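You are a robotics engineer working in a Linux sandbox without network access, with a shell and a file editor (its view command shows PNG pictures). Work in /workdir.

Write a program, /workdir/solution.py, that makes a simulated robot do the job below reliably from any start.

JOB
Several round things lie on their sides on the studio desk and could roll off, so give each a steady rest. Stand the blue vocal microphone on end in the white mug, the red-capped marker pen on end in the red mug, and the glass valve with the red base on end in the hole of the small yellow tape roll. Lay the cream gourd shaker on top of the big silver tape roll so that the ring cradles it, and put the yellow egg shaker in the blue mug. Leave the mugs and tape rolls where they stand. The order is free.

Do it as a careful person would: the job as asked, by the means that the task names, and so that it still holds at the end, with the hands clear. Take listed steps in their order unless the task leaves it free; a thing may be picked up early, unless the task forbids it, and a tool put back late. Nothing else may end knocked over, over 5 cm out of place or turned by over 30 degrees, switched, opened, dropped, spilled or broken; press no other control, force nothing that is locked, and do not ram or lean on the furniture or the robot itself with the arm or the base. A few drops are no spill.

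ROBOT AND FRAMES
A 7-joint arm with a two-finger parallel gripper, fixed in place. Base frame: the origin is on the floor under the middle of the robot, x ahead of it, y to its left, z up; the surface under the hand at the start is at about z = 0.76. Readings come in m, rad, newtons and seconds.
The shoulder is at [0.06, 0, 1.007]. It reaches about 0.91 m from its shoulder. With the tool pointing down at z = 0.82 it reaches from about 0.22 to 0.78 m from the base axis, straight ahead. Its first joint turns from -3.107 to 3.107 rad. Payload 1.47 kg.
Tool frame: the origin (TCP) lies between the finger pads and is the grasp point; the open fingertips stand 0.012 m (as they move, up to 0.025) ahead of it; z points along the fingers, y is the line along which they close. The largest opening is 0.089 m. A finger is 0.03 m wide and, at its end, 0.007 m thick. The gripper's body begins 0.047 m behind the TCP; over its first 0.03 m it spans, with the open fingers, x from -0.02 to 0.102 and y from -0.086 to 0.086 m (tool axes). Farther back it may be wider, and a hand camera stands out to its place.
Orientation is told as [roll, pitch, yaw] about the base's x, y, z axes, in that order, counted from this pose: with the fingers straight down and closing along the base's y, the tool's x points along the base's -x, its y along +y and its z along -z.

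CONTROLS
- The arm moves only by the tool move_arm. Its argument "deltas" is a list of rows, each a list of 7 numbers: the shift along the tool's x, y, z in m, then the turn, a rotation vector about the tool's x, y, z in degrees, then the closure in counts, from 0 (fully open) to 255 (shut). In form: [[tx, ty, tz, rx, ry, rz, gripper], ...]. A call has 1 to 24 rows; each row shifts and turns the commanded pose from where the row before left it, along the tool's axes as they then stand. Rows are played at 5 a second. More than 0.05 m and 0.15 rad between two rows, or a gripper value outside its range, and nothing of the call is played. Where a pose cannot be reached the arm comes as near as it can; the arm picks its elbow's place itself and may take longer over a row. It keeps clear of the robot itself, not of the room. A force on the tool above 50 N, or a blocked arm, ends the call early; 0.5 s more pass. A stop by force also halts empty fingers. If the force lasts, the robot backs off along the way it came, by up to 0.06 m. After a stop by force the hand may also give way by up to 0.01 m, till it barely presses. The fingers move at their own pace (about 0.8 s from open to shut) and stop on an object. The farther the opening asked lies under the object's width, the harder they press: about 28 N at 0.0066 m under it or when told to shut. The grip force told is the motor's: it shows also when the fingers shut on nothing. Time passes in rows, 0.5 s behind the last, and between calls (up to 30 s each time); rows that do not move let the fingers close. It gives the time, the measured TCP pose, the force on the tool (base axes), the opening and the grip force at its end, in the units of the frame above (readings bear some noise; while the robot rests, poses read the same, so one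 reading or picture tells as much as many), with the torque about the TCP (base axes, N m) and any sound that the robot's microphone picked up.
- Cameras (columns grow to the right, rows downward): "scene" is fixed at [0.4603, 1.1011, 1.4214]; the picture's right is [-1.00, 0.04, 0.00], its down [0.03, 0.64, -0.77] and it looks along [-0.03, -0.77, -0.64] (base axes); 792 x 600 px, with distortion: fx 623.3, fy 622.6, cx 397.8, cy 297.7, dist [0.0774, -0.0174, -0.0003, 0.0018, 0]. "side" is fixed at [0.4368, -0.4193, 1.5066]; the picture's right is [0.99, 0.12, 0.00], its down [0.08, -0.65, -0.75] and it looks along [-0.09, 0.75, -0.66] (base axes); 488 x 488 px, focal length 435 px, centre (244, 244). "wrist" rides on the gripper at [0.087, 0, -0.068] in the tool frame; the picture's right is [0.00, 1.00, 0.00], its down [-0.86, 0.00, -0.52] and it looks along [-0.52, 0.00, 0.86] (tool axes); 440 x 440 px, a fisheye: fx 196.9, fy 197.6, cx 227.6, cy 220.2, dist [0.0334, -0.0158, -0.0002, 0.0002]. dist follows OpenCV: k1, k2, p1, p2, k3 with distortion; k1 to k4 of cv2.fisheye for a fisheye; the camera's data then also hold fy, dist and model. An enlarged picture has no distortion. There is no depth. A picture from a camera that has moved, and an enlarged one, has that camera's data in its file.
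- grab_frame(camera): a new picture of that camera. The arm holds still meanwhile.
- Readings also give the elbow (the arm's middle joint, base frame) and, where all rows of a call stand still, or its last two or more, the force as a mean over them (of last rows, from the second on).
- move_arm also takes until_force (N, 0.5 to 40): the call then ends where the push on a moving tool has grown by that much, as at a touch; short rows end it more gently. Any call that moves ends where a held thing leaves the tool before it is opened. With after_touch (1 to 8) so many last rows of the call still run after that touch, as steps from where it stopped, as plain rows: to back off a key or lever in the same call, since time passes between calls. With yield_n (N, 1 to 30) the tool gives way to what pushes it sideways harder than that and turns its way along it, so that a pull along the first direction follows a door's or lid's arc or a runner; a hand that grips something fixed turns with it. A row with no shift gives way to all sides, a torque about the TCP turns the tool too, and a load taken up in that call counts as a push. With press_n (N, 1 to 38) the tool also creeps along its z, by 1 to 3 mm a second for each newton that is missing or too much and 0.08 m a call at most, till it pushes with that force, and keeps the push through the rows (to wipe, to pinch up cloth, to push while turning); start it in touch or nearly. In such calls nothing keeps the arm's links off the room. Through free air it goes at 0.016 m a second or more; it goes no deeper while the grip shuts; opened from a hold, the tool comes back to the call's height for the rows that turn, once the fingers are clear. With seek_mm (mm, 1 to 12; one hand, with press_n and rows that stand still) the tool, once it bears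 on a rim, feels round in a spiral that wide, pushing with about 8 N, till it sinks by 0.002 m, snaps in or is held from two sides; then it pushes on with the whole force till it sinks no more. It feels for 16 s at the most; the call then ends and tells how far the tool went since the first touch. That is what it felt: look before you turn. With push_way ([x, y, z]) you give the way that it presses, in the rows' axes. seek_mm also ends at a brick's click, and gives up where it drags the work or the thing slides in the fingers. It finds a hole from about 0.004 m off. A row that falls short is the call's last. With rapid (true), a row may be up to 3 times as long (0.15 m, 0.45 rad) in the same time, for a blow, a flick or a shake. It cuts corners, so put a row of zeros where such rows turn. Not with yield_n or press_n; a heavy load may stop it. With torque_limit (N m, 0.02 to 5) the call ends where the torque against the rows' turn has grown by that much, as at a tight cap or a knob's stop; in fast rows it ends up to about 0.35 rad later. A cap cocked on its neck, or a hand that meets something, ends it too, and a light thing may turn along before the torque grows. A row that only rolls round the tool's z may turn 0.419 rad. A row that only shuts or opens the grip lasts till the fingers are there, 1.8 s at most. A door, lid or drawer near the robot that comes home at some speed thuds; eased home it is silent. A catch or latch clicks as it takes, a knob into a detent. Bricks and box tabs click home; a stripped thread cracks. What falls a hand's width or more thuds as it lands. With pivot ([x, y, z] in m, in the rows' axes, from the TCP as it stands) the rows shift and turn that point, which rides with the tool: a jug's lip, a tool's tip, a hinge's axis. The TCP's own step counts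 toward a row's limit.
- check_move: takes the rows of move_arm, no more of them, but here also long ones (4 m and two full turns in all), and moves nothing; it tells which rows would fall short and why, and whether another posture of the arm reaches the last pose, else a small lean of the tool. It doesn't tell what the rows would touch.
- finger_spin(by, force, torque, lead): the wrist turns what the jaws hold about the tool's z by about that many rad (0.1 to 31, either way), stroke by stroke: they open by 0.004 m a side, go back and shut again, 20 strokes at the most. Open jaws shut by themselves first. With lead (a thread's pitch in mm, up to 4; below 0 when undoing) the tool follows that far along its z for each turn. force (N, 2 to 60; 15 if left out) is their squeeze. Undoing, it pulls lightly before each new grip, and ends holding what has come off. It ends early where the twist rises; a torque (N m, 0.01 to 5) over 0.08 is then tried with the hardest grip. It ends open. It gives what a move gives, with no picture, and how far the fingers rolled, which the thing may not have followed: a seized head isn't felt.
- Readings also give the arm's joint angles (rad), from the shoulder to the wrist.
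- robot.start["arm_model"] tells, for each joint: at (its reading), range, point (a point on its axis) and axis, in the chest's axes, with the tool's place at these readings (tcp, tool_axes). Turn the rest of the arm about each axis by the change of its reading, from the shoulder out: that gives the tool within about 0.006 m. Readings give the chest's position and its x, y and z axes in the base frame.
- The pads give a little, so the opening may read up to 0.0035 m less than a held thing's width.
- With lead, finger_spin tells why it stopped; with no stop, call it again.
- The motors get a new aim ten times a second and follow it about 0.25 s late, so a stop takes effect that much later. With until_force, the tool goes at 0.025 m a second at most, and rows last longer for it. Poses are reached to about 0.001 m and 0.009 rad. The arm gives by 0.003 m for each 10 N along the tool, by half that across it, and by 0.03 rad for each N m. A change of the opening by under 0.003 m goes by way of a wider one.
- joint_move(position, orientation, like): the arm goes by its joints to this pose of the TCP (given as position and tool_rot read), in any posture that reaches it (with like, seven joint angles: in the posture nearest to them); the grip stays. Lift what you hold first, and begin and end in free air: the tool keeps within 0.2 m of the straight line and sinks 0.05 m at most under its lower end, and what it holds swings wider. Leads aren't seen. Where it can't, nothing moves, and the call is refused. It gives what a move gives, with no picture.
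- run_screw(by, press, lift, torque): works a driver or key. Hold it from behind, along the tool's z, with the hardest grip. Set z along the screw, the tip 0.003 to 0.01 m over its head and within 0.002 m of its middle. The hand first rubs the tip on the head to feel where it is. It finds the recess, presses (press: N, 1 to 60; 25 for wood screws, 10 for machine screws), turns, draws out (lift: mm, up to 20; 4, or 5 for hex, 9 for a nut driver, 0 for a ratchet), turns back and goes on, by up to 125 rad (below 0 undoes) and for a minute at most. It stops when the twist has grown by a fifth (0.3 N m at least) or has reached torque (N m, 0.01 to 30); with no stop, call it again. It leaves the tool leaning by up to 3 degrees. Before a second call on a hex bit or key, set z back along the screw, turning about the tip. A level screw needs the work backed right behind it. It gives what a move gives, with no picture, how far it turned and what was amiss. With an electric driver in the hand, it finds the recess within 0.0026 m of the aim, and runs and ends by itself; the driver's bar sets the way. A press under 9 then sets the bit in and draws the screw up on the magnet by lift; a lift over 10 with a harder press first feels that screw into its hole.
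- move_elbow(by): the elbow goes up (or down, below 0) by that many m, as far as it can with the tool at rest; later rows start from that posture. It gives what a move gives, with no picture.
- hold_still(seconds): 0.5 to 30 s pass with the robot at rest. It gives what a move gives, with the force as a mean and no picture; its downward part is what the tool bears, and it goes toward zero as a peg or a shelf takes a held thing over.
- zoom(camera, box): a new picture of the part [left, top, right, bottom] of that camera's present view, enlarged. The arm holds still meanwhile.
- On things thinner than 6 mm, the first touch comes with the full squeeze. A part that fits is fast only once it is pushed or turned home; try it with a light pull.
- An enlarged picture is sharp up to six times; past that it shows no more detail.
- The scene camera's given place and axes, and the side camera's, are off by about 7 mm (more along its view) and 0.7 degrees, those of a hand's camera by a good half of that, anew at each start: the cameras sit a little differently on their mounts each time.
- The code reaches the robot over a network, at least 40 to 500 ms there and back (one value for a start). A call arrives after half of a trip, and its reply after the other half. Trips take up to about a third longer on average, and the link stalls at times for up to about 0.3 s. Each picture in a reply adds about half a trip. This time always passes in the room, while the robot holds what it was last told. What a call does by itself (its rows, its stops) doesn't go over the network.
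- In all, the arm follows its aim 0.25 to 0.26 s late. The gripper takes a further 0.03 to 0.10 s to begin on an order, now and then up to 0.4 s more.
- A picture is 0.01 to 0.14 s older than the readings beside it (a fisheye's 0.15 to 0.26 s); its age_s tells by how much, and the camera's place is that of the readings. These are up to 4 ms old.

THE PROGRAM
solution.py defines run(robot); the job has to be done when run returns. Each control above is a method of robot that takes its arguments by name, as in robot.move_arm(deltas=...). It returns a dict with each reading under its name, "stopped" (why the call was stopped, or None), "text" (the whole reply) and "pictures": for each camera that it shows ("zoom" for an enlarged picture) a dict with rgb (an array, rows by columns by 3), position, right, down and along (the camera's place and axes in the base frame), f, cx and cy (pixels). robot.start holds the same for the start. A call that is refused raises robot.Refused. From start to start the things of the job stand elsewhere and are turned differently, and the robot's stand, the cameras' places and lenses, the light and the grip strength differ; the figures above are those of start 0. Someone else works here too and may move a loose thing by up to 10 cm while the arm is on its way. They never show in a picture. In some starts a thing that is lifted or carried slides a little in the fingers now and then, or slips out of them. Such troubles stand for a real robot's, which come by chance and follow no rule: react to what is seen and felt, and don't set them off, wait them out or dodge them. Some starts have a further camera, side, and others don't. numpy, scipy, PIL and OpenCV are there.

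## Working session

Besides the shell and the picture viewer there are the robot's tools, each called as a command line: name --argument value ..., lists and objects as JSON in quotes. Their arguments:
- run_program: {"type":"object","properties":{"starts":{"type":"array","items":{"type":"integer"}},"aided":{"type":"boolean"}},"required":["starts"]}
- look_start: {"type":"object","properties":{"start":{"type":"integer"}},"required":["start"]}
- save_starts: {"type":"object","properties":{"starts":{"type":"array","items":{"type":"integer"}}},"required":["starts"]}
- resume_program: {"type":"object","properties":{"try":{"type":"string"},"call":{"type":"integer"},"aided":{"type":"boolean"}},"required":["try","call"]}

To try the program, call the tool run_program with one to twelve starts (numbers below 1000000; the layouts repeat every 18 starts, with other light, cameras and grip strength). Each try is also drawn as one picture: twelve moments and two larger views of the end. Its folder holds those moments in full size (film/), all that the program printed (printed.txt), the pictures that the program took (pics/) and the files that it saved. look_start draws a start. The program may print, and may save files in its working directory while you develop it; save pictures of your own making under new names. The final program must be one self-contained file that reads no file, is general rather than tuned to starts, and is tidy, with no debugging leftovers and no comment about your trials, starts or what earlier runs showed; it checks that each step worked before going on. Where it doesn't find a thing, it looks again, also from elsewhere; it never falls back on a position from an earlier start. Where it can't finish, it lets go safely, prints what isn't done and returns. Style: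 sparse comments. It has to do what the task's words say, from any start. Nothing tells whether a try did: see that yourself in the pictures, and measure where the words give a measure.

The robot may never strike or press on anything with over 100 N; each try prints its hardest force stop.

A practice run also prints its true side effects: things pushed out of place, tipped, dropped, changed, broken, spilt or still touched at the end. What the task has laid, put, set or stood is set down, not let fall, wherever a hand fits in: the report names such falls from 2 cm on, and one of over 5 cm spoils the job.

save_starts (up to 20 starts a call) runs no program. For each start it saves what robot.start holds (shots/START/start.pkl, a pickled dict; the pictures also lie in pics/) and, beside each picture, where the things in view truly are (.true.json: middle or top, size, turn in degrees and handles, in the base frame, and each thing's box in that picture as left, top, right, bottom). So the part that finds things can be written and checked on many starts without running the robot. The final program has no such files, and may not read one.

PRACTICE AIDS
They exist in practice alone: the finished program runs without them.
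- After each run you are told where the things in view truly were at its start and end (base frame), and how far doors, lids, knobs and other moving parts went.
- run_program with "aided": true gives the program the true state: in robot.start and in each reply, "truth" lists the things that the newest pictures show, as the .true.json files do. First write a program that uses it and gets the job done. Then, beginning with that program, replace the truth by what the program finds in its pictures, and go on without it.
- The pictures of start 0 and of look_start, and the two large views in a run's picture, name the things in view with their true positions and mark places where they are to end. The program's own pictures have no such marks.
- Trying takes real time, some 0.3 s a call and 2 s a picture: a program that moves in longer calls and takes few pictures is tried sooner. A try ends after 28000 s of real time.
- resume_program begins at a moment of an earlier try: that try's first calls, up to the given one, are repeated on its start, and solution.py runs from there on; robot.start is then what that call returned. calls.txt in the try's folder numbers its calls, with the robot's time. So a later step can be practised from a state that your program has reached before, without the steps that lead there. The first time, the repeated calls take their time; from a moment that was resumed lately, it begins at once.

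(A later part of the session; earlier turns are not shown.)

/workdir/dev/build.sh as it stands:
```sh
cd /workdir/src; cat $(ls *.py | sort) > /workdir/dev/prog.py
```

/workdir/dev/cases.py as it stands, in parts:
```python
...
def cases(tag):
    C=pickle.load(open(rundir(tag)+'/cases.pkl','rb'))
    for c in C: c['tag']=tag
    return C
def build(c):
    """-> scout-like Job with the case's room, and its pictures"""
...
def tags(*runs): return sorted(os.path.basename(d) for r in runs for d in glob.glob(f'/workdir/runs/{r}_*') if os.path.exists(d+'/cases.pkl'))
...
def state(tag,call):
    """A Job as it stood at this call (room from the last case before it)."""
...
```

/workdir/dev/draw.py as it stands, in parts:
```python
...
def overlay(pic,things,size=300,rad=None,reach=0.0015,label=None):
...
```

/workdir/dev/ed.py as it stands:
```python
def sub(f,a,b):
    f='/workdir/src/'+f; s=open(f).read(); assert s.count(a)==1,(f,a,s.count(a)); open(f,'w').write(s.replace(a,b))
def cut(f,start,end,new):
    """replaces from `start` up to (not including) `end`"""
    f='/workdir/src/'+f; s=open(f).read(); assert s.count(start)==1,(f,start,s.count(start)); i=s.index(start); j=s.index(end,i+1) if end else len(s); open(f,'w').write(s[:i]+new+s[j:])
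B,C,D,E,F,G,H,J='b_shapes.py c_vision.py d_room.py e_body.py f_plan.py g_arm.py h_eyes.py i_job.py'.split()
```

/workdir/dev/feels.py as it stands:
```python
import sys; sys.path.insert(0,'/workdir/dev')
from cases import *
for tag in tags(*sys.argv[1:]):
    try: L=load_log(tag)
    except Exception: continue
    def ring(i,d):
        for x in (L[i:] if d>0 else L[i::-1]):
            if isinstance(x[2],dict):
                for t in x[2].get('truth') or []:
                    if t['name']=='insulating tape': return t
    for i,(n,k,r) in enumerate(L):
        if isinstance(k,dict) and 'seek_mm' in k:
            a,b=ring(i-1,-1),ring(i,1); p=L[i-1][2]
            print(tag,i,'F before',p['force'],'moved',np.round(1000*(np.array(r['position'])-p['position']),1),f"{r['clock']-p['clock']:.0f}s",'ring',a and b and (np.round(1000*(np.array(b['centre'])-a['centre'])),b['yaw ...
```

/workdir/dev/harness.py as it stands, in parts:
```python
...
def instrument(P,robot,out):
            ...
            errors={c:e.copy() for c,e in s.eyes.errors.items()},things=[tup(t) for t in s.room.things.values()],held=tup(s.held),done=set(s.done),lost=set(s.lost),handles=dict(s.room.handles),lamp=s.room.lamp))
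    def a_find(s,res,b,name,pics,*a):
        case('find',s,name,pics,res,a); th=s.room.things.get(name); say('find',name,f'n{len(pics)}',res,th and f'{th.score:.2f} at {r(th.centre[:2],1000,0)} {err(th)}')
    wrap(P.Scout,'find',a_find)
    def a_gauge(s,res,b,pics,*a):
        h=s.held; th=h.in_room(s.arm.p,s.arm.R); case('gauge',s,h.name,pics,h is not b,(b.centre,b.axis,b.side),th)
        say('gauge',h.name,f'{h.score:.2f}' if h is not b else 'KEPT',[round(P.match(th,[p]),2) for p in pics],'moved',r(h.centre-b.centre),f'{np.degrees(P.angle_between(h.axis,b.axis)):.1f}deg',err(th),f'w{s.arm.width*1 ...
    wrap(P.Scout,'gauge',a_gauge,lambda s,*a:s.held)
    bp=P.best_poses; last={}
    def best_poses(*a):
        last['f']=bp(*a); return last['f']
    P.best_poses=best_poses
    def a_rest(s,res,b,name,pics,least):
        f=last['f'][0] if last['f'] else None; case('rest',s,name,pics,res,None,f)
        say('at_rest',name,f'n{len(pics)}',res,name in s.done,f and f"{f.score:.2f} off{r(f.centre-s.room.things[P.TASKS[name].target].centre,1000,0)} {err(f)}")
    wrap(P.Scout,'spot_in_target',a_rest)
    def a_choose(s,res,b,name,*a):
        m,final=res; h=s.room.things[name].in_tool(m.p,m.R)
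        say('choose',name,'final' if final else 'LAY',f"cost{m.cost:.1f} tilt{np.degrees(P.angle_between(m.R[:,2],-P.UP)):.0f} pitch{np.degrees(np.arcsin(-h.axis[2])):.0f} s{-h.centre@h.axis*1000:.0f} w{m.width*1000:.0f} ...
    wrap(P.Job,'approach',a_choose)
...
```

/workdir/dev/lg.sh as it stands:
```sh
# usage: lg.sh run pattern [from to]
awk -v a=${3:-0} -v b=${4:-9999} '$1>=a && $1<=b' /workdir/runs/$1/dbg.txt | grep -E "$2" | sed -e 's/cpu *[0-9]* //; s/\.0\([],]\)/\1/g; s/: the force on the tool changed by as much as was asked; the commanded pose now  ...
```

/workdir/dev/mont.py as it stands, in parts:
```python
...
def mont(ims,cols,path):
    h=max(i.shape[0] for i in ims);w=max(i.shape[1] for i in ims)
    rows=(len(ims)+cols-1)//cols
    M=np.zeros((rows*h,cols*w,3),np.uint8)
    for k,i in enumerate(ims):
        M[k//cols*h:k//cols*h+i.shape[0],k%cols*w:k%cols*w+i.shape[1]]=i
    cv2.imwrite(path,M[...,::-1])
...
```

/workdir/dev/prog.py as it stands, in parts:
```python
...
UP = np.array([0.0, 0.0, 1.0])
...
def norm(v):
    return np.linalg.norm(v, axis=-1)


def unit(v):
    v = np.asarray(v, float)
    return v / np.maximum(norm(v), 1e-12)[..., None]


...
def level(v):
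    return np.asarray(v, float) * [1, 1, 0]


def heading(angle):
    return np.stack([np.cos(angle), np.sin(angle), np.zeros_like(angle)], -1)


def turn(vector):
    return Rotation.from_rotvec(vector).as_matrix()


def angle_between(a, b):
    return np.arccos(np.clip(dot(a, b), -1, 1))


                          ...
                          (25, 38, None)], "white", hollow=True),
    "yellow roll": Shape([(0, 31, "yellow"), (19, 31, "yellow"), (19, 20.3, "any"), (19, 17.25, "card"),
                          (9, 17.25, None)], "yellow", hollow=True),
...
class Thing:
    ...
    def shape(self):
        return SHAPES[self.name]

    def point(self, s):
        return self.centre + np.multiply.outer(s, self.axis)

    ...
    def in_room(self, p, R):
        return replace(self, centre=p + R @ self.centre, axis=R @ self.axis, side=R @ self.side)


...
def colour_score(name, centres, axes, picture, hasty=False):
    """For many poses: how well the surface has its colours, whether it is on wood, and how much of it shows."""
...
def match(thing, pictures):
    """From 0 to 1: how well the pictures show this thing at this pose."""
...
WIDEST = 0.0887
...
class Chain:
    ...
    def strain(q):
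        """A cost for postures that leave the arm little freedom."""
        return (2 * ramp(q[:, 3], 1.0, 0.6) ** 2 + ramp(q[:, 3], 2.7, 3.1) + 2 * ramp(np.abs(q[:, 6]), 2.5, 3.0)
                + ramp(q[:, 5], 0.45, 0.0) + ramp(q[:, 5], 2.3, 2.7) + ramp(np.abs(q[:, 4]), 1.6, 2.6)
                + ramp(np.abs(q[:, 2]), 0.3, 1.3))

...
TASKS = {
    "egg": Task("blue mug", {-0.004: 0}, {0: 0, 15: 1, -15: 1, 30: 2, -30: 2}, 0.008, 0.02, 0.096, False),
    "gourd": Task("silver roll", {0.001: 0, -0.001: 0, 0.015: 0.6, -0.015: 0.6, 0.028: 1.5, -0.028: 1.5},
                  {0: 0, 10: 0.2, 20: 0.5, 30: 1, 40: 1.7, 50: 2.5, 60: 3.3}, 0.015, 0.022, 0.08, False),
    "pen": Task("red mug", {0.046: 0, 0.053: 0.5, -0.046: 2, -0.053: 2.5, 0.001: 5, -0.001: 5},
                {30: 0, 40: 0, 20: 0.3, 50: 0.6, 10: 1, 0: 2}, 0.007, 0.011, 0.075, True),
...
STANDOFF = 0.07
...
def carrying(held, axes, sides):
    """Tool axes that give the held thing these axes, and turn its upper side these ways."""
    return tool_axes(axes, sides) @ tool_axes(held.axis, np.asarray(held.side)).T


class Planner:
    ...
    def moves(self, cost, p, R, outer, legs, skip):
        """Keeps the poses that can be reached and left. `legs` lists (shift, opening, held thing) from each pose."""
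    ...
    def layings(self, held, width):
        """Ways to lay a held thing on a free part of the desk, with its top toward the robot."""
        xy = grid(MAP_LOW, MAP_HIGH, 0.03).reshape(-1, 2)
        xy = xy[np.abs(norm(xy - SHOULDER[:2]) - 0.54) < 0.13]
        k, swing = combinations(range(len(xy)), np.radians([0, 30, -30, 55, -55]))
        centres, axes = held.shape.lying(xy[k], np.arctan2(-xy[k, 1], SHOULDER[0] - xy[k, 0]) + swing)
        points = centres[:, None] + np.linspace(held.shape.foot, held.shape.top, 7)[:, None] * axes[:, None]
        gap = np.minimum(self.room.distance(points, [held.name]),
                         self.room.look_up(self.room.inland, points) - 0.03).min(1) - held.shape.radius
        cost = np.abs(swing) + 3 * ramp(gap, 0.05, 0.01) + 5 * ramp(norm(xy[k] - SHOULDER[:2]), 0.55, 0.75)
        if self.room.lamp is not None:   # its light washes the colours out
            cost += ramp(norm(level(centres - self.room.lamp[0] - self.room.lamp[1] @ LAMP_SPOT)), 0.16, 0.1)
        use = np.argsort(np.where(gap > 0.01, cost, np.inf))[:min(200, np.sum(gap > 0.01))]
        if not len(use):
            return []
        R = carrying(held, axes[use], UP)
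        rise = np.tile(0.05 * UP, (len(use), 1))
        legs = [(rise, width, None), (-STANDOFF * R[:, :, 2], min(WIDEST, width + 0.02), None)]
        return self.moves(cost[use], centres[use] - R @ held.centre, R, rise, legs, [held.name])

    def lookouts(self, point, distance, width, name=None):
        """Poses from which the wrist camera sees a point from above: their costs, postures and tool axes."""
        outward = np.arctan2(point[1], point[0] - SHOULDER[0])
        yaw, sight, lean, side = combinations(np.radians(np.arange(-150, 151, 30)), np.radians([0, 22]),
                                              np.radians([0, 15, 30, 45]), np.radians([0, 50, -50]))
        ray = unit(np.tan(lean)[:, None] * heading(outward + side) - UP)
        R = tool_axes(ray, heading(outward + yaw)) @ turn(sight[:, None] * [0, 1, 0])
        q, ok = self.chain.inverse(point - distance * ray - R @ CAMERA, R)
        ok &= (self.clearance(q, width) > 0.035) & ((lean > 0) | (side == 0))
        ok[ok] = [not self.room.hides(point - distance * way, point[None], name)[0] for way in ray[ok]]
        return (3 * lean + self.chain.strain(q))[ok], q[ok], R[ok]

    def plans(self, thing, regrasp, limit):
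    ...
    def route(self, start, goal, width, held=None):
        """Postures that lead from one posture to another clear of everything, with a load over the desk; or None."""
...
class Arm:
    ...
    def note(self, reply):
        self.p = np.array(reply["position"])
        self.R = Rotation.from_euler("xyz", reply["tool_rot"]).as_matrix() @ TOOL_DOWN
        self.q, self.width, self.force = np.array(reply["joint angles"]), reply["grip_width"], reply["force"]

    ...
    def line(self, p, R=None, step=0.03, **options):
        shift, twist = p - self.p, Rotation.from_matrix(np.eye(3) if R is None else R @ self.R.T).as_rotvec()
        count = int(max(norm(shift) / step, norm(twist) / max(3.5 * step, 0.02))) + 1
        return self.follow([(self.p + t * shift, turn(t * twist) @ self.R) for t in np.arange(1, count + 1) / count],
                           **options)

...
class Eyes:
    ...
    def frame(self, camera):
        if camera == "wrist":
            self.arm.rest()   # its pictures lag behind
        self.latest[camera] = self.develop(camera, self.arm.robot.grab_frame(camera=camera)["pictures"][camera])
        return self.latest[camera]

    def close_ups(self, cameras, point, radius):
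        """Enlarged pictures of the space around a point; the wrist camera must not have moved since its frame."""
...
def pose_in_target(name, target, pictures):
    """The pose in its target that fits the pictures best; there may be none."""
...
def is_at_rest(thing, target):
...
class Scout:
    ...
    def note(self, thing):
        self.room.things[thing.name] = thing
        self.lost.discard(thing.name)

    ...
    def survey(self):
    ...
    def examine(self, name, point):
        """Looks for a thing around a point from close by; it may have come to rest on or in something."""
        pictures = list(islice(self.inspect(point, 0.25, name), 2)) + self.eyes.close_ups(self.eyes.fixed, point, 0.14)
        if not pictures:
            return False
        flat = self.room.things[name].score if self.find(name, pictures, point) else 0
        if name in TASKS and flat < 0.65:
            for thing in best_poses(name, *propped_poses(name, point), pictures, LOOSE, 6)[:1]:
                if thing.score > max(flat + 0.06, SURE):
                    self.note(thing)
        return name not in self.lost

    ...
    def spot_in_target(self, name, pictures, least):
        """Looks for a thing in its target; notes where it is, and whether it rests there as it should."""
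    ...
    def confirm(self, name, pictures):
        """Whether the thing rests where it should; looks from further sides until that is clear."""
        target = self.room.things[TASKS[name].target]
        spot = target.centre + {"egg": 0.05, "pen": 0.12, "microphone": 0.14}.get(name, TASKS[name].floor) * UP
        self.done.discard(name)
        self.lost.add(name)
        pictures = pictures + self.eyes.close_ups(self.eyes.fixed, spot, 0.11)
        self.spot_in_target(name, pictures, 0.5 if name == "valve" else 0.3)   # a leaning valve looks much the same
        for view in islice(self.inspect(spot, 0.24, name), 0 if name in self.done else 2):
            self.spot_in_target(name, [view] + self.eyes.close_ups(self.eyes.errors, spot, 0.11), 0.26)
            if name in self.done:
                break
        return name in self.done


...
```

```bash
cd /workdir; export OPENBLAS_NUM_THREADS=1; python - <<'E'
import sys; sys.path.insert(0,'dev')
from ed import *
sub(J,'''        if name in TASKS and flat < 0.65:''','''        if name in TASKS:''')
sub(J,'''        pictures = pictures + self.eyes.close_ups(self.eyes.fixed, spot, 0.11)
        self.spot_in_target(name, pictures, 0.5 if name == "valve" else 0.3)   # a leaning valve looks much the same
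''','''        if name != "valve":   # whether that leans shows only from above
            self.spot_in_target(name, pictures + self.eyes.close_ups(self.eyes.fixed, spot, 0.11), 0.3)
''')
sub(F,'''        if not len(use):
            return []
        R = carrying(held, axes[use], UP)
        rise = np.tile(0.05 * UP, (len(use), 1))
        legs = [(rise, width, None), (-STANDOFF * R[:, :, 2], min(WIDEST, width + 0.02), None)]
        return self.moves(cost[use], centres[use] - R @ held.centre, R, rise, legs, [held.name])
''','''        rise, found = np.tile(0.05 * UP, (len(use), 1)), []
        for lift in (0, 0.009, 0.018, 0.03):   # where it can't be laid flat, its far end goes down first
            if len(use) and len(found) < (3 if lift < 0.02 else 1):
                R = carrying(held, unit(axes[use] - np.sign(held.axis[2]) * lift / held.shape.top * UP), UP)
                legs = [(rise, width, None), (-STANDOFF * R[:, :, 2], min(WIDEST, width + 0.02), None)]
                found += self.moves(cost[use] + 300 * lift, centres[use] + lift * UP - R @ held.centre, R, rise, legs,
                                    [held.name])
        return found
''')
E
sh dev/build.sh; python - <<'E'
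import sys; sys.path.insert(0,'/workdir/dev')
from cases import *
t='023_start110'
job,L=state(t,172); h=job.held; print(h.centre,h.axis)
for tw in (-20,-10,0,10,20):
    T=turn(np.radians([0,tw,0])); pad=np.array([0,0,0.012]); h2=replace(h,centre=pad+T@(h.centre-pad),axis=T@h.axis)
    ends=sorted(job.planner.layings(h2,0.03),key=lambda e:e.cost)
    print(round(np.degrees(np.arcsin(-h2.axis[2]))),len(ends),[(round(e.cost,1),round(np.degrees(np.arcsin((e.R@h2.axis)[2]))),round(np.degrees(angle_between(e.R[:,2],-UP))),job.planner.route(job.arm.q,e.q,0.03,h2) is not None) for e in ends[:3]])
c=[c for c in cases(t) if c['call']==192][-1]; job,pics=build(c); ring=job.room.things['yellow roll']; f=pose_in_target('valve',ring,pics)[0]; print('propped',f.score,is_at_rest(f,ring))
for t in tags('023')[:8]:
    c=dict([c for c in cases(t) if c['call']>16][0]); build(c); L=cases.__globals__['_L'][t]
    i=[i for i in range(11,18) if isinstance(L[i][2],dict) and L[i][0]=='grab_frame'][-1]; job,_=state(t,i); a=job.arm
    c['pics']=[(i,'wrist','wrist',a.p,a.R,a.width,a.q)]; job,pics=build(c); ring=job.room.things['yellow roll']; f=pose_in_target('valve',ring,pics)[0]; print('empty %.2f'%f.score,is_at_rest(f,ring),end='; ')
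E
```

```text
[ 0.00018823 -0.00013572  0.06194356] [ 1.92516083e-01  9.27783594e-04 -9.81293380e-01]
59 72 [(np.float64(4.1), 10, 48, True), (np.float64(4.1), 10, 48, True), (np.float64(4.1), 10, 48, True)]
69 77 [(np.float64(6.3), 20, 49, True), (np.float64(6.3), 20, 49, True), (np.float64(6.3), 20, 49, True)]
79 74 [(np.float64(7.9), 20, 59, True), (np.float64(7.9), 20, 59, True), (np.float64(7.9), 20, 59, True)]
89 88 [(np.float64(10.0), 31, 57, True), (np.float64(10.0), 31, 57, True), (np.float64(10.0), 31, 57, True)]
81 80 [(np.float64(11.2), 31, 67, True), (np.float64(11.2), 31, 67, True), (np.float64(11.2), 31, 67, True)]
propped 0.5103806901752161 False
empty 0.54 True; empty 0.17 False; empty 0.35 True; empty 0.75 True; empty 0.27 True; empty 0.42 True; empty 0.14 True; empty 0.76 True; 
```

```bash
cd /workdir; export OPENBLAS_NUM_THREADS=1; python - <<'E'
import sys; sys.path.insert(0,'dev')
from ed import *
sub(F,'''        return (3 * lean + self.chain.strain(q))[ok], q[ok], R[ok]
''','''        end_on = (name in ("valve", "microphone")) & (lean < 0.4)   # seen so, they look much like an empty hole
        return (3 * lean + 8 * end_on + self.chain.strain(q))[ok], q[ok], R[ok]
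''')
E
sh dev/build.sh; cat > solution.py <<'E'
import os,sys,shutil; os.environ['OPENBLAS_NUM_THREADS']='1'; sys.path.insert(0,'/workdir/dev')
import prog,harness,numpy as np
from dataclasses import replace
def run(robot):
    rng=np.random.default_rng(); J=prog.Job; state=dict(n=0)
    def work(s):
        s.survey()
        for n in prog.TASKS:
            th=s.room.things[n]; s.confirm(n,[s.eyes.frame('wrist')]); s.done.discard(n); s.note(th)
        for n in ('egg','gourd','pen','microphone'): del prog.TASKS[n]
        s.survey=lambda:None; w(s)
    w=J.work; J.work=work
    lg=J.let_go
    def let_go(s,end):
        if state['n']==0 and s.held.in_room(s.arm.p,s.arm.R).axis[2]>0.9:
            state['n']=1; a=s.arm; foot=s.held.in_room(a.p,a.R).point(-0.03); T=prog.turn(rng.uniform(0.25,0.4)*prog.heading(rng.uniform(0,6.3)))
            if (T@a.R)[2,2]>a.R[2,2]: T=T.T
            a.line(foot+T@(a.p-foot)+0.002*prog.UP,T@a.R,step=0.004)
        lg(s,end)
    J.let_go=let_go
    shutil.copy('/workdir/dev/prog.py','prog_used.py'); harness.run(robot,prog,noside=rng.random()<0.5)
E
```

```text
(no output)
```

run_program --starts '[110,101,102,103,104,112]' --aided true

```text
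start 110: the program ran to its end; ended at 635 s after 451 calls; force stops 0; side effects: none; picture: runs/024_start110/film.png
truly, at the start (base frame, m): gourd shaker middle [0.385, -0.373, 0.795], turned -82.0 degrees; duct tape middle [0.416, -0.181, 0.784], turned -96.0 degrees; egg shaker middle [0.523, 0.133, 0.781], turned -67.0 degrees; mug middle [0.873, 0.17, 0.807], turned 0.0 degrees; marker pen middle [0.741, 0.177, 0.769], turned 135.0 degrees; mug middle [0.432, 0.011, 0.807], turned -156.0 degrees; vocal microphone middle [0.811, 0.023, 0.784], turned -105.0 degrees; mug middle [0.773, -0.241, 0.807], turned 157.0 degrees; amplifier valve middle [0.407, 0.162, 0.775], turned 163.0 degrees; insulating tape middle [0.652, -0.089, 0.769], turned -167.0 degrees; desk writing board middle [0.596, -0.008, 0.679], slid to 0.0 (shut 0.0, open 0.32)
truly, at the end (base frame, m): gourd shaker middle [0.385, -0.373, 0.795], turned -82.0 degrees; duct tape middle [0.416, -0.181, 0.784], turned -96.0 degrees; egg shaker middle [0.523, 0.133, 0.781], turned -67.0 degrees; mug middle [0.873, 0.17, 0.807], turned 0.0 degrees; marker pen middle [0.741, 0.177, 0.769], turned 135.0 degrees; mug middle [0.432, 0.011, 0.807], turned -156.0 degrees; vocal microphone middle [0.811, 0.023, 0.784], turned -105.0 degrees; mug middle [0.773, -0.241, 0.807], turned 157.0 degrees; amplifier valve middle [0.655, -0.088, 0.807], turned -32.0 degrees; insulating tape middle [0.655, -0.088, 0.769], turned -166.0 degrees
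truly, parts that move: desk writing board slides from 0 (shut) to 320 (open) mm: 0 at the start, 0 to 0 on the way, 0 at the end; right gooseneck lamp switch turns from 0 (shut) to 38 (open) degrees: 38 at the start, 38 to 38 on the way, 38 at the end; keyboard c six key turns from 0 (shut) to 2 (open) degrees: -0 at the start, -0 to -0 on the way, -0 at the end; keyboard b five key turns from 0 (shut) to 2 (open) degrees: -0 at the start, -0 to -0 on the way, -0 at the end; keyboard a five key turns from 0 (shut) to 2 (open) degrees: -0 at the start, -0 to -0 on the way, -0 at the end; keyboard a sharp five key turns from 0 (shut) to 2 (open) degrees: -0 at the start, -0 to -0 on the way, -0 at the end; transport remote save button slides from 0 (shut) to 4 (open) mm: -0 at the start, -0 to -0 on the way, -0 at the end; transport remote record button slides from 0 (shut) to 4 (open) mm: -0 at the start, -0 to -0 on the way, -0 at the end
Trouble: the valve is not seen at rest
Trouble: the valve is not seen at rest
Trouble: the valve is gone from its place
Trouble: the valve is not seen at rest
Trouble: the valve is not seen at rest
All five things are at rest.
wall 527s cpu 87s calls 451 rss 227MB

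start 101: the program ran to its end; ended at 261 s after 166 calls; force stops 0; side effects: none; picture: runs/024_start101/film.png
truly, at the start (base frame, m): gourd shaker middle [0.774, 0.053, 0.795], turned -176.0 degrees; duct tape middle [0.474, 0.03, 0.784], turned 16.0 degrees; egg shaker middle [0.157, 0.46, 0.781], turned -148.0 degrees; mug middle [0.492, 0.665, 0.807], turned 45.0 degrees; marker pen middle [0.37, 0.648, 0.769], turned -135.0 degrees; mug middle [0.339, 0.253, 0.807], turned -12.0 degrees; vocal microphone middle [0.496, 0.518, 0.784], turned -62.0 degrees; mug middle [0.703, 0.38, 0.807], turned 167.0 degrees; amplifier valve middle [0.247, 0.367, 0.775], turned 139.0 degrees; insulating tape middle [0.525, 0.367, 0.769], turned 44.0 degrees
truly, at the end (base frame, m): gourd shaker middle [0.774, 0.053, 0.795], turned -176.0 degrees; duct tape middle [0.474, 0.03, 0.784], turned 16.0 degrees; egg shaker middle [0.157, 0.46, 0.781], turned -148.0 degrees; mug middle [0.492, 0.665, 0.807], turned 45.0 degrees; marker pen middle [0.37, 0.648, 0.769], turned -135.0 degrees; mug middle [0.394, 0.261, 0.807], turned -13.0 degrees; vocal microphone middle [0.496, 0.518, 0.784], turned -62.0 degrees; mug middle [0.703, 0.38, 0.807], turned 167.0 degrees; amplifier valve middle [0.525, 0.37, 0.807], turned 67.0 degrees; insulating tape middle [0.525, 0.368, 0.769], turned 44.0 degrees
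truly, parts that move: keyboard c six key turns from 0 (shut) to 2 (open) degrees: -0 at the start, -0 to -0 on the way, -0 at the end; keyboard b five key turns from 0 (shut) to 2 (open) degrees: -0 at the start, -0 to -0 on the way, -0 at the end; transport remote save button slides from 0 (shut) to 4 (open) mm: -0 at the start, -0 to -0 on the way, -0 at the end; keyboard a five key turns from 0 (shut) to 2 (open) degrees: -0 at the start, -0 to -0 on the way, -0 at the end; keyboard a sharp five key turns from 0 (shut) to 2 (open) degrees: -0 at the start, -0 to -0 on the way, -0 at the end; transport remote record button slides from 0 (shut) to 4 (open) mm: -0 at the start, -0 to -0 on the way, -0 at the end; transport remote tempo knob turns from 0 (shut) to 270 (open) degrees: 180 at the start, 180 to 180 on the way, 180 at the end; transport remote play button slides from 0 (shut) to 4 (open) mm: -0 at the start, -0 to -0 on the way, -0 at the end
Trouble: the valve is not seen at rest
All five things are at rest.
wall 218s cpu 35s calls 166 rss 194MB

start 102: the program ran to its end; ended at 283 s after 188 calls; force stops 0; side effects: none; picture: runs/024_start102/film.png
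truly, at the start (base frame, m): gourd shaker middle [0.677, 0.158, 0.795], turned 51.0 degrees; duct tape middle [0.412, 0.158, 0.784], turned -98.0 degrees; egg shaker middle [0.078, 0.465, 0.781], turned 170.0 degrees; mug middle [0.49, 0.667, 0.807], turned 45.0 degrees; marker pen middle [0.256, 0.563, 0.769], turned -69.0 degrees; mug middle [0.27, 0.228, 0.807], turned -125.0 degrees; vocal microphone middle [0.525, 0.476, 0.784], turned -131.0 degrees; mug middle [0.716, 0.377, 0.807], turned -75.0 degrees; amplifier valve middle [0.406, 0.397, 0.775], turned 152.0 degrees; insulating tape middle [0.534, 0.315, 0.769], turned -135.0 degrees; right gooseneck lamp switch middle [0.597, -0.01, 0.789], turned to 38.0 degrees (shut 0.0, open 38.0)
truly, at the end (base frame, m): gourd shaker middle [0.677, 0.158, 0.795], turned 51.0 degrees; duct tape middle [0.412, 0.158, 0.784], turned -98.0 degrees; egg shaker middle [0.078, 0.465, 0.781], turned 170.0 degrees; mug middle [0.49, 0.667, 0.807], turned 45.0 degrees; marker pen middle [0.256, 0.563, 0.769], turned -69.0 degrees; mug middle [0.27, 0.228, 0.807], turned -125.0 degrees; vocal microphone middle [0.525, 0.476, 0.784], turned -131.0 degrees; mug middle [0.688, 0.303, 0.807], turned -82.0 degrees; amplifier valve middle [0.537, 0.315, 0.807], turned 48.0 degrees; insulating tape middle [0.536, 0.314, 0.769], turned -135.0 degrees
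truly, parts that move: right gooseneck lamp switch turns from 0 (shut) to 38 (open) degrees: 38 at the start, 38 to 38 on the way, 38 at the end; transport remote save button slides from 0 (shut) to 4 (open) mm: -0 at the start, -0 to -0 on the way, -0 at the end; transport remote tempo knob turns from 0 (shut) to 270 (open) degrees: 180 at the start, 180 to 180 on the way, 180 at the end; transport remote record button slides from 0 (shut) to 4 (open) mm: -0 at the start, -0 to -0 on the way, -0 at the end; transport remote play button slides from 0 (shut) to 4 (open) mm: -0 at the start, -0 to -0 on the way, -0 at the end; desk writing board slides from 0 (shut) to 320 (open) mm: 0 at the start, 0 to 0 on the way, 0 at the end; keyboard c six key turns from 0 (shut) to 2 (open) degrees: -0 at the start, -0 to -0 on the way, -0 at the end; transport remote stop button slides from 0 (shut) to 4 (open) mm: -0 at the start, -0 to -0 on the way, -0 at the end
Trouble: the valve is not seen at rest
All five things are at rest.
wall 254s cpu 45s calls 188 rss 203MB

start 103: the program ran to its end; ended at 258 s after 201 calls; force stops 0; side effects: none; picture: runs/024_start103/film.png
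truly, at the start (base frame, m): gourd shaker middle [0.822, 0.022, 0.795], turned -150.0 degrees; duct tape middle [0.418, 0.105, 0.784], turned 156.0 degrees; egg shaker middle [0.349, 0.575, 0.781], turned 112.0 degrees; mug middle [0.478, 0.636, 0.807], turned -121.0 degrees; marker pen middle [0.391, 0.486, 0.769], turned -135.0 degrees; mug middle [0.231, 0.286, 0.807], turned -165.0 degrees; vocal microphone middle [0.547, 0.553, 0.784], turned 139.0 degrees; mug middle [0.717, 0.338, 0.807], turned -104.0 degrees; amplifier valve middle [0.417, 0.413, 0.775], turned 138.0 degrees; insulating tape middle [0.494, 0.288, 0.769], turned 119.0 degrees
truly, at the end (base frame, m): gourd shaker middle [0.822, 0.022, 0.795], turned -150.0 degrees; duct tape middle [0.418, 0.105, 0.784], turned 156.0 degrees; egg shaker middle [0.349, 0.575, 0.781], turned 112.0 degrees; mug middle [0.478, 0.636, 0.807], turned -121.0 degrees; marker pen middle [0.391, 0.486, 0.769], turned -135.0 degrees; mug middle [0.231, 0.286, 0.807], turned -165.0 degrees; vocal microphone middle [0.547, 0.553, 0.784], turned 139.0 degrees; mug middle [0.717, 0.338, 0.807], turned -104.0 degrees; amplifier valve middle [0.492, 0.288, 0.807], turned 5.0 degrees; insulating tape middle [0.493, 0.288, 0.769], turned 119.0 degrees
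truly, parts that move: right gooseneck lamp switch turns from 0 (shut) to 38 (open) degrees: 38 at the start, 38 to 38 on the way, 38 at the end; desk writing board slides from 0 (shut) to 320 (open) mm: 0 at the start, 0 to 0 on the way, 0 at the end; keyboard c six key turns from 0 (shut) to 2 (open) degrees: -0 at the start, -0 to -0 on the way, -0 at the end; keyboard b five key turns from 0 (shut) to 2 (open) degrees: -0 at the start, -0 to -0 on the way, -0 at the end; transport remote save button slides from 0 (shut) to 4 (open) mm: -0 at the start, -0 to -0 on the way, -0 at the end; transport remote record button slides from 0 (shut) to 4 (open) mm: -0 at the start, -0 to -0 on the way, -0 at the end; transport remote tempo knob turns from 0 (shut) to 270 (open) degrees: 180 at the start, 180 to 180 on the way, 180 at the end; transport remote play button slides from 0 (shut) to 4 (open) mm: -0 at the start, -0 to -0 on the way, -0 at the end
Trouble: the valve is not seen at rest
All five things are at rest.
wall 254s cpu 48s calls 201 rss 215MB

start 104: the program ran to its end; ended at 221 s after 187 calls; force stops 0; side effects: none; picture: runs/024_start104/film.png
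truly, at the start (base frame, m): gourd shaker middle [0.607, 0.192, 0.795], turned 94.0 degrees; duct tape middle [0.45, 0.103, 0.784], turned -160.0 degrees; egg shaker middle [0.344, 0.568, 0.781], turned 5.0 degrees; mug middle [0.489, 0.682, 0.807], turned 20.0 degrees; marker pen middle [0.412, 0.52, 0.769], turned 58.0 degrees; mug middle [0.328, 0.298, 0.807], turned 122.0 degrees; vocal microphone middle [0.557, 0.529, 0.784], turned -58.0 degrees; mug middle [0.753, 0.383, 0.807], turned 118.0 degrees; amplifier valve middle [0.409, 0.388, 0.775], turned 130.0 degrees; insulating tape middle [0.554, 0.337, 0.769], turned 26.0 degrees
truly, at the end (base frame, m): gourd shaker middle [0.607, 0.192, 0.795], turned 94.0 degrees; duct tape middle [0.45, 0.103, 0.784], turned -160.0 degrees; egg shaker middle [0.344, 0.568, 0.781], turned 5.0 degrees; mug middle [0.489, 0.682, 0.807], turned 20.0 degrees; marker pen middle [0.412, 0.52, 0.769], turned 58.0 degrees; mug middle [0.328, 0.298, 0.807], turned 122.0 degrees; vocal microphone middle [0.557, 0.529, 0.784], turned -58.0 degrees; mug middle [0.753, 0.383, 0.807], turned 118.0 degrees; amplifier valve middle [0.553, 0.338, 0.807], turned 32.0 degrees; insulating tape middle [0.553, 0.337, 0.769], turned 26.0 degrees
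truly, parts that move: keyboard c six key turns from 0 (shut) to 2 (open) degrees: -0 at the start, -0 to -0 on the way, -0 at the end; keyboard b five key turns from 0 (shut) to 2 (open) degrees: -0 at the start, -0 to -0 on the way, -0 at the end; keyboard a five key turns from 0 (shut) to 2 (open) degrees: -0 at the start, -0 to -0 on the way, -0 at the end; keyboard a sharp five key turns from 0 (shut) to 2 (open) degrees: -0 at the start, -0 to -0 on the way, -0 at the end; transport remote save button slides from 0 (shut) to 4 (open) mm: -0 at the start, -0 to -0 on the way, -0 at the end; transport remote record button slides from 0 (shut) to 4 (open) mm: -0 at the start, -0 to -0 on the way, -0 at the end; transport remote tempo knob turns from 0 (shut) to 270 (open) degrees: 180 at the start, 180 to 180 on the way, 180 at the end; transport remote play button slides from 0 (shut) to 4 (open) mm: -0 at the start, -0 to -0 on the way, -0 at the end
Trouble: the valve is not seen at rest
All five things are at rest.
wall 217s cpu 44s calls 187 rss 218MB

start 112: the program ran to its end; ended at 273 s after 179 calls; force stops 0; side effects: insulating tape was pushed out of place; picture: runs/024_start112/film.png
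truly, at the start (base frame, m): gourd shaker middle [0.779, -0.021, 0.795], turned 88.0 degrees; duct tape middle [0.609, 0.047, 0.784], turned 67.0 degrees; egg shaker middle [0.42, 0.194, 0.781], turned -29.0 degrees; mug middle [0.33, 0.396, 0.807], turned 90.0 degrees; marker pen middle [0.273, 0.23, 0.769], turned 91.0 degrees; mug middle [0.452, -0.11, 0.807], turned -172.0 degrees; vocal microphone middle [0.526, 0.312, 0.784], turned -113.0 degrees; mug middle [0.745, 0.345, 0.807], turned -43.0 degrees; amplifier valve middle [0.451, 0.063, 0.775], turned -157.0 degrees; insulating tape middle [0.61, 0.178, 0.769], turned -90.0 degrees
truly, at the end (base frame, m): gourd shaker middle [0.779, -0.021, 0.795], turned 88.0 degrees; duct tape middle [0.609, 0.047, 0.784], turned 67.0 degrees; egg shaker middle [0.42, 0.194, 0.781], turned -29.0 degrees; mug middle [0.33, 0.396, 0.807], turned 90.0 degrees; marker pen middle [0.273, 0.23, 0.769], turned 91.0 degrees; mug middle [0.452, -0.11, 0.807], turned -172.0 degrees; vocal microphone middle [0.526, 0.312, 0.784], turned -113.0 degrees; mug middle [0.745, 0.345, 0.807], turned -43.0 degrees; amplifier valve middle [0.602, 0.169, 0.807], turned 46.0 degrees; insulating tape middle [0.603, 0.17, 0.769], turned -131.0 degrees
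truly, parts that move: keyboard c six key turns from 0 (shut) to 2 (open) degrees: -0 at the start, -0 to -0 on the way, -0 at the end; keyboard b five key turns from 0 (shut) to 2 (open) degrees: -0 at the start, -0 to -0 on the way, -0 at the end; keyboard a five key turns from 0 (shut) to 2 (open) degrees: -0 at the start, -0 to -0 on the way, -0 at the end; keyboard a sharp five key turns from 0 (shut) to 2 (open) degrees: -0 at the start, -0 to -0 on the way, -0 at the end; keyboard g five key turns from 0 (shut) to 2 (open) degrees: -0 at the start, -0 to -0 on the way, -0 at the end; transport remote save button slides from 0 (shut) to 4 (open) mm: -0 at the start, -0 to -0 on the way, -0 at the end; transport remote record button slides from 0 (shut) to 4 (open) mm: -0 at the start, -0 to -0 on the way, -0 at the end; right gooseneck lamp switch turns from 0 (shut) to 38 (open) degrees: 38 at the start, 38 to 38 on the way, 38 at the end
REFUSED joint_move it found no way there; nothing moved
Trouble: the valve is not seen at rest
All five things are at rest.
wall 258s cpu 42s calls 179 rss 196MB
```

```bash
cd /workdir; export OPENBLAS_NUM_THREADS=1; python dev/feels.py 024 | cut -c1-150; for t in 110 101 102 103 104 112; do echo == $t; awk '/choose/{exit} /at_rest/{printf "%s %s %s; ", substr($6,1,3),$9,$10}' runs/024_start$t/dbg.txt; echo; done; sh dev/lg.sh 024_start110 'TROUBLE|choose|gauge|lower|at_rest valve|find valve' 85 330 | cut -c1-170
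```

```text
024_start101 141 F before [0.8, 0.7, 0.7] moved [-0.1 -0.4 -7.6] 4s ring (array([0., 1., 0.]), 0.0)  it sank and bears again, or is held from t
024_start103 115 F before [0.0, 0.3, 0.8] moved [-2.2  0.9 -7.4] 4s ring (array([0., 0., 0.]), 0.0)  it sank and bears again, or is held from t
024_start110 167 F before [-0.2, -0.4, 0.2] moved [-0.5  0.2 -7.8] 4s ring (array([0., 0., 0.]), 0.0)  it sank and bears again, or is held from t
024_start110 265 F before [-0.6, -0.6, -0.3] moved [ -2.9  -4.  -10.5] 19s ring (array([ 0., -4.,  0.]), 1.0) 
024_start112 112 F before [0.8, 0.9, 1.2] moved [-3.4 -3.1 -7.8] 19s ring (array([-1., -6.,  0.]), -22.0) 
024_start112 154 F before [0.5, -0.5, -0.3] moved [-2.8 -4.4 -7.3] 18s ring (array([-2., -5.,  0.]), -20.0) 
== 110
egg False 0.03; egg False 0.01; egg False 0.03; gou False 0.09; gou False 0.14; gou False 0.13; pen False 0.20; pen False 0.19; pen False 0.18; mic False 0.05; mic False 0.13; mic False 0.13; val False 0.13; val False 0.13; 
== 101
egg False 0.02; egg False 0.02; egg False 0.05; gou False 0.02; gou False 0.09; gou False 0.08; pen False 0.03; pen False 0.09; pen False 0.08; mic False 0.03; mic True 0.44; val False 0.44; val False 0.44; 
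== 102
egg False 0.04; egg False 0.02; egg False 0.03; gou False 0.12; gou False 0.10; gou False 0.11; pen False 0.12; pen False 0.12; pen False 0.12; mic False 0.02; mic False 0.03; mic False 0.03; val False 0.03; val False 0.03; 
== 103
egg False 0.02; egg False 0.03; egg False 0.04; gou False 0.02; gou False 0.10; gou False 0.11; pen False 0.07; pen False 0.17; pen False 0.20; mic False 0.05; mic False 0.09; mic False 0.09; val False 0.09; val False 0.09; 
== 104
egg False 0.02; egg False 0.02; egg False 0.02; gou False 0.06; gou False 0.10; gou False 0.14; pen False 0.13; pen False 0.13; pen False 0.13; mic False 0.17; mic False 0.14; mic False 0.14; val False 0.14; val False 0.14; 
== 112
egg False 0.02; egg False 0.02; egg False 0.02; gou False 0.02; gou False 0.13; gou False 0.11; pen False 0.10; pen False 0.09; pen False 0.11; mic False 0.18; mic False 0.19; mic False 0.18; val False 0.18; val False 0.18; 
 89  114.8s at_rest valve n4 True False 0.13 off[122,-166,112] err[-38,-279,88] yaw -161/165 elev 78/tilt0 z[0.759,0.808]
 95  122.6s at_rest valve n4 True False 0.13 off[122,-166,112] err[-38,-279,88] yaw -161/165 elev 78/tilt0 z[0.759,0.808]
 97  133.5s choose valve final cost0.0 tilt30 pitch30 s23 w55 [0.7,0.3,0,2,-0.3,1.3,-0.4]
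100  134.9s find valve n2 True 0.56 at [406,161] err[-1,-1,0] yaw 72/73 elev -0/tilt0 z[0.76,0.791]
115  155.8s gauge valve 0.58 [0.61,0,0] moved [0.9,-0.2,1.2] 0.4deg err[-0,-1,-1] yaw -86/-79 elev 89/tilt90 z[0.801,0.896] w30.6
118  165.2s lower short -1.3 [0.1,-0.8,0.1] stopped in row 15
133  180.7s at_rest valve n4 True False 0.41 off[0,0,0] err[0,-0,1]
139  189.8s at_rest valve n4 True False 0.41 off[0,0,0] err[0,-0,1]
139  189.8s stow TROUBLE the valve is not seen at rest
145  206.0s choose valve final cost0.1 tilt33 pitch40 s23 w55 [0.1,0.4,0,1.8,-0.7,0.9,-1.3]
148  207.3s find valve n2 True 0.59 at [655,-98] err[-0,-1,-1] yaw -75/-78 elev 70/tilt75 z[0.758,0.859]
161  224.9s gauge valve 0.67 [0.67,0,0.35] moved [0.3,-0.4,-0] 5.4deg err[-0,-1,-1] yaw 108/-77 elev 84/tilt95 z[0.799,0.897] w30.6
166  235.0s lower short 6.3 [-0.2,-0.4,0.2] stopped in row 7
181  251.5s at_rest valve n4 True False 0.52 off[5,-14,89] err[4,-16,42] yaw 108/-77 elev 40/tilt90 z[0.76,0.855]
187  259.2s at_rest valve n4 True False 0.52 off[5,-14,89] err[4,-16,42] yaw 108/-77 elev 40/tilt90 z[0.76,0.855]
187  259.2s stow TROUBLE the valve is not seen at rest
196  271.3s find valve n3 False 0.60 at [643,-98] err[-10,-10,-3] yaw -142/-77 elev 63/tilt90 z[0.76,0.855]
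201  282.7s choose valve final cost0.2 tilt26 pitch40 s23 w55 [0,0.6,0,1.5,-0.5,1.3,2.4]
204  284.1s find valve n2 False 0.60 at [643,-98] err[-10,-10,-3] yaw -142/-77 elev 63/tilt90 z[0.76,0.855]
207  284.1s find valve n3 False 0.60 at [643,-98] err[-10,-10,-3] yaw -142/-77 elev 63/tilt90 z[0.76,0.855]
207  284.1s pick_up TROUBLE the valve is gone from its place
224  309.5s find valve n4 True 0.43 at [643,-98] err[-10,-10,-3] yaw -143/-77 elev 63/tilt90 z[0.76,0.855]
235  321.8s at_rest valve n4 True False 0.54 off[0,1,48] err[-0,-1,1] yaw 170/-77 elev 90/tilt90 z[0.76,0.855]
241  330.3s at_rest valve n4 True False 0.54 off[0,1,48] err[-0,-1,1] yaw 170/-77 elev 90/tilt90 z[0.76,0.855]
246  343.0s choose valve final cost0.2 tilt27 pitch40 s23 w55 [-0.4,0.6,-0,1.5,0.5,1.3,0.7]
249  344.4s find valve n2 True 0.27 at [646,-79] err[-7,9,-1] yaw 126/-77 elev 64/tilt90 z[0.76,0.855]
249  344.4s find valve n2 True 0.29 at [647,-80] err[-6,8,-1] yaw 127/-77 elev 65/tilt90 z[0.76,0.855]
260  359.1s gauge valve 0.50 [0.54,0.32,0.42] moved [1.1,-0.1,-1.1] 1.4deg err[6,4,1] yaw 41/-147 elev 88/tilt66 z[0.796,0.896] w30.8
264  367.2s lower short 11.0 [-0.6,-0.6,-0.3] stopped in row 4
279  398.6s at_rest valve n4 True False 0.60 off[-5,-5,87] err[8,4,41] yaw -145/-148 elev 80/tilt59 z[0.757,0.855]
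285  406.5s at_rest valve n4 True False 0.60 off[-5,-5,87] err[8,4,41] yaw -145/-148 elev 80/tilt59 z[0.757,0.855]
285  406.5s stow TROUBLE the valve is not seen at rest
291  421.8s choose valve final cost0.1 tilt18 pitch40 s23 w55 [-0.1,0.7,-0,1.2,-0.2,1.5,-0.6]
294  423.1s find valve n2 True 0.62 at [640,-98] err[0,-1,-1] yaw -145/-148 elev 58/tilt59 z[0.757,0.855]
308  441.5s gauge valve 0.68 [0.68,0.34,0] moved [-0.1,-0.2,-0.3] 3.5deg err[-1,-0,-0] yaw 87/-101 elev 87/tilt91 z[0.799,0.895] w31.0
312  451.5s lower short -0.6 [0.7,0,-0.5] stopped in row 13
326  464.5s at_rest valve n4 True False 0.56 off[-0,-2,85] err[0,-4,38] yaw 88/-101 elev 86/tilt90 z[0.76,0.855]
```

```bash
cd /workdir; export OPENBLAS_NUM_THREADS=1; sed -i 's/bp=P.best_poses; last={}/bp=P.pose_in_target; last={}/; s/P.best_poses=best_poses/P.pose_in_target=best_poses/' dev/harness.py; cat > dev/t_vrest.py <<'E'
import sys; sys.path.insert(0,'/workdir/dev')
from cases import *
from multiprocessing import Pool
def one(tag):
    out=[]
    for c in cases(tag):
        if c['kind']!='rest' or c['name']!='valve' or (len(c['pics'])<5 and sum(p[2]=='wrist' for p in c['pics'])<2): continue
        job,pics=build(c); ring=job.room.things['yellow roll']; L=cases.__globals__['_L'][tag]
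        T=[t for x in L[c['call']-5:c['call']+1] if isinstance(x[2],dict) for t in x[2].get('truth') or [] if t['name']=='amplifier valve']
        m=np.array(T[-1]['centre']) if T else np.zeros(3); kind='EMPTY' if m[2]<0.79 else 'up' if T[-1]['foot_top_z'][0]>0.7595 and T[-1]['foot_top_z'][1]<0.8565 else 'LEAN'
        f=pose_in_target('valve',ring,pics)[0]; out.append((tag,c['call'],kind,bool(is_at_rest(f,ring)),f.score,norm(f.centre-m)*1000,np.degrees(np.arccos(f.axis[2])),norm(level(m-ring.centre))*1000,' '.join(f'{p.label[:2]}{match(f,[p]):.2f}' for p in pics)))
    return out
if __name__=='__main__':
    R=sum(Pool(2).map(one,tags(*sys.argv[1:])),[])
    for r in R:
        if (r[4]>0.3 if r[2]=='EMPTY' else r[5]>4 or r[4]<0.45 or r[3]!=(r[2]=='up')): print(*r[:4],'s%.2f err%.0f lean%.0f trueoff%.0f'%r[4:8],r[8])
    for k in ('EMPTY','up','LEAN'):
        U=np.array([r[4:7] for r in R if r[2]==k]); print(k,len(U),'score pct',np.percentile(U[:,0],[0,10,50,90,100]).round(2),'err',np.percentile(U[:,1],[50,90,100]).round(1))
E
python dev/t_vrest.py 023 024;  python - <<'E'
import sys; sys.path.insert(0,'/workdir/dev')
from cases import *
ims=[]
for tag,call,name in [('024_start110',89,'valve'),('024_start110',181,'valve'),('024_start110',187,'valve'),('024_start101',None,'microphone')]:
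    c=[c for c in cases(tag) if c['kind']=='rest' and call in(None,c['call']) and c['name']==name][-1]; job,pics=build(c); th=pose_in_target(name,job.room.things[TASKS[name].target],pics)[0]
    for p in (pics+pics)[:4]:
        col,_,seen=colour_score(name,th.centre[None],th.axis[None],p); ims.append(overlay(p,[th],210,label=f'{call} {p.label[:3]} m{match(th,[p]):.2f} c{col[0]:.2f} s{seen[0]:.1f}'))
mont(ims,8,'v/a.png')
E
```

```text
024_start101 73 EMPTY False s0.66 err280 lean27 trueoff278 wr0.69 sc0.02 wr0.67
024_start101 78 EMPTY False s0.66 err265 lean27 trueoff278 wr0.57 sc0.01 wr0.72
024_start103 88 EMPTY False s0.52 err138 lean26 trueoff146 wr0.46 sc0.01 wr0.58 si0.01
024_start103 94 EMPTY False s0.64 err161 lean28 trueoff146 wr0.66 sc0.01 wr0.67 si0.00
024_start103 175 up False s0.67 err12 lean27 trueoff1 wr0.72 sc0.05 wr0.65 si0.24
024_start103 192 up False s0.64 err12 lean25 trueoff1 wr0.62 sc0.05 wr0.68 si0.20
024_start104 88 EMPTY False s0.72 err141 lean27 trueoff153 wr0.72 sc0.01 wr0.77 si0.01
024_start104 94 EMPTY False s0.69 err161 lean27 trueoff153 wr0.70 sc0.02 wr0.72 si0.13
024_start110 89 EMPTY False s0.63 err352 lean27 trueoff351 wr0.68 sc0.00 wr0.62 si0.00
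024_start110 95 EMPTY False s0.69 err337 lean27 trueoff351 wr0.66 sc0.00 wr0.72 si0.01
024_start110 181 up False s0.61 err13 lean25 trueoff1 wr0.53 sc0.46 wr0.67 si0.07
024_start110 187 up False s0.60 err14 lean27 trueoff1 wr0.63 sc0.02 wr0.63 si0.11
024_start110 235 up False s0.61 err14 lean26 trueoff1 wr0.58 sc0.02 wr0.66 si0.10
024_start110 241 up False s0.62 err13 lean26 trueoff1 wr0.52 sc0.47 wr0.69 si0.07
024_start110 326 up False s0.64 err11 lean26 trueoff2 wr0.59 sc0.37 wr0.69 si0.08
024_start110 343 up False s0.66 err14 lean26 trueoff2 wr0.68 sc0.03 wr0.69 si0.14
024_start110 349 up False s0.65 err11 lean26 trueoff2 wr0.58 sc0.36 wr0.70 si0.08
024_start110 431 up False s0.63 err13 lean26 trueoff1 wr0.54 sc0.31 wr0.70 si0.10
024_start112 75 EMPTY False s0.71 err193 lean25 trueoff196 wr0.74 sc0.04 wr0.67
024_start112 80 EMPTY False s0.69 err185 lean27 trueoff196 wr0.71 sc0.03 wr0.69
EMPTY 12 score pct [0.23 0.26 0.66 0.71 0.72] err [177.4 331.7 351.9]
up 40 score pct [0.48 0.59 0.64 0.71 0.76] err [ 1.3 12.7 14.5]
LEAN 20 score pct [0.59 0.61 0.66 0.73 0.73] err [1.8 2.9 3. ]
```

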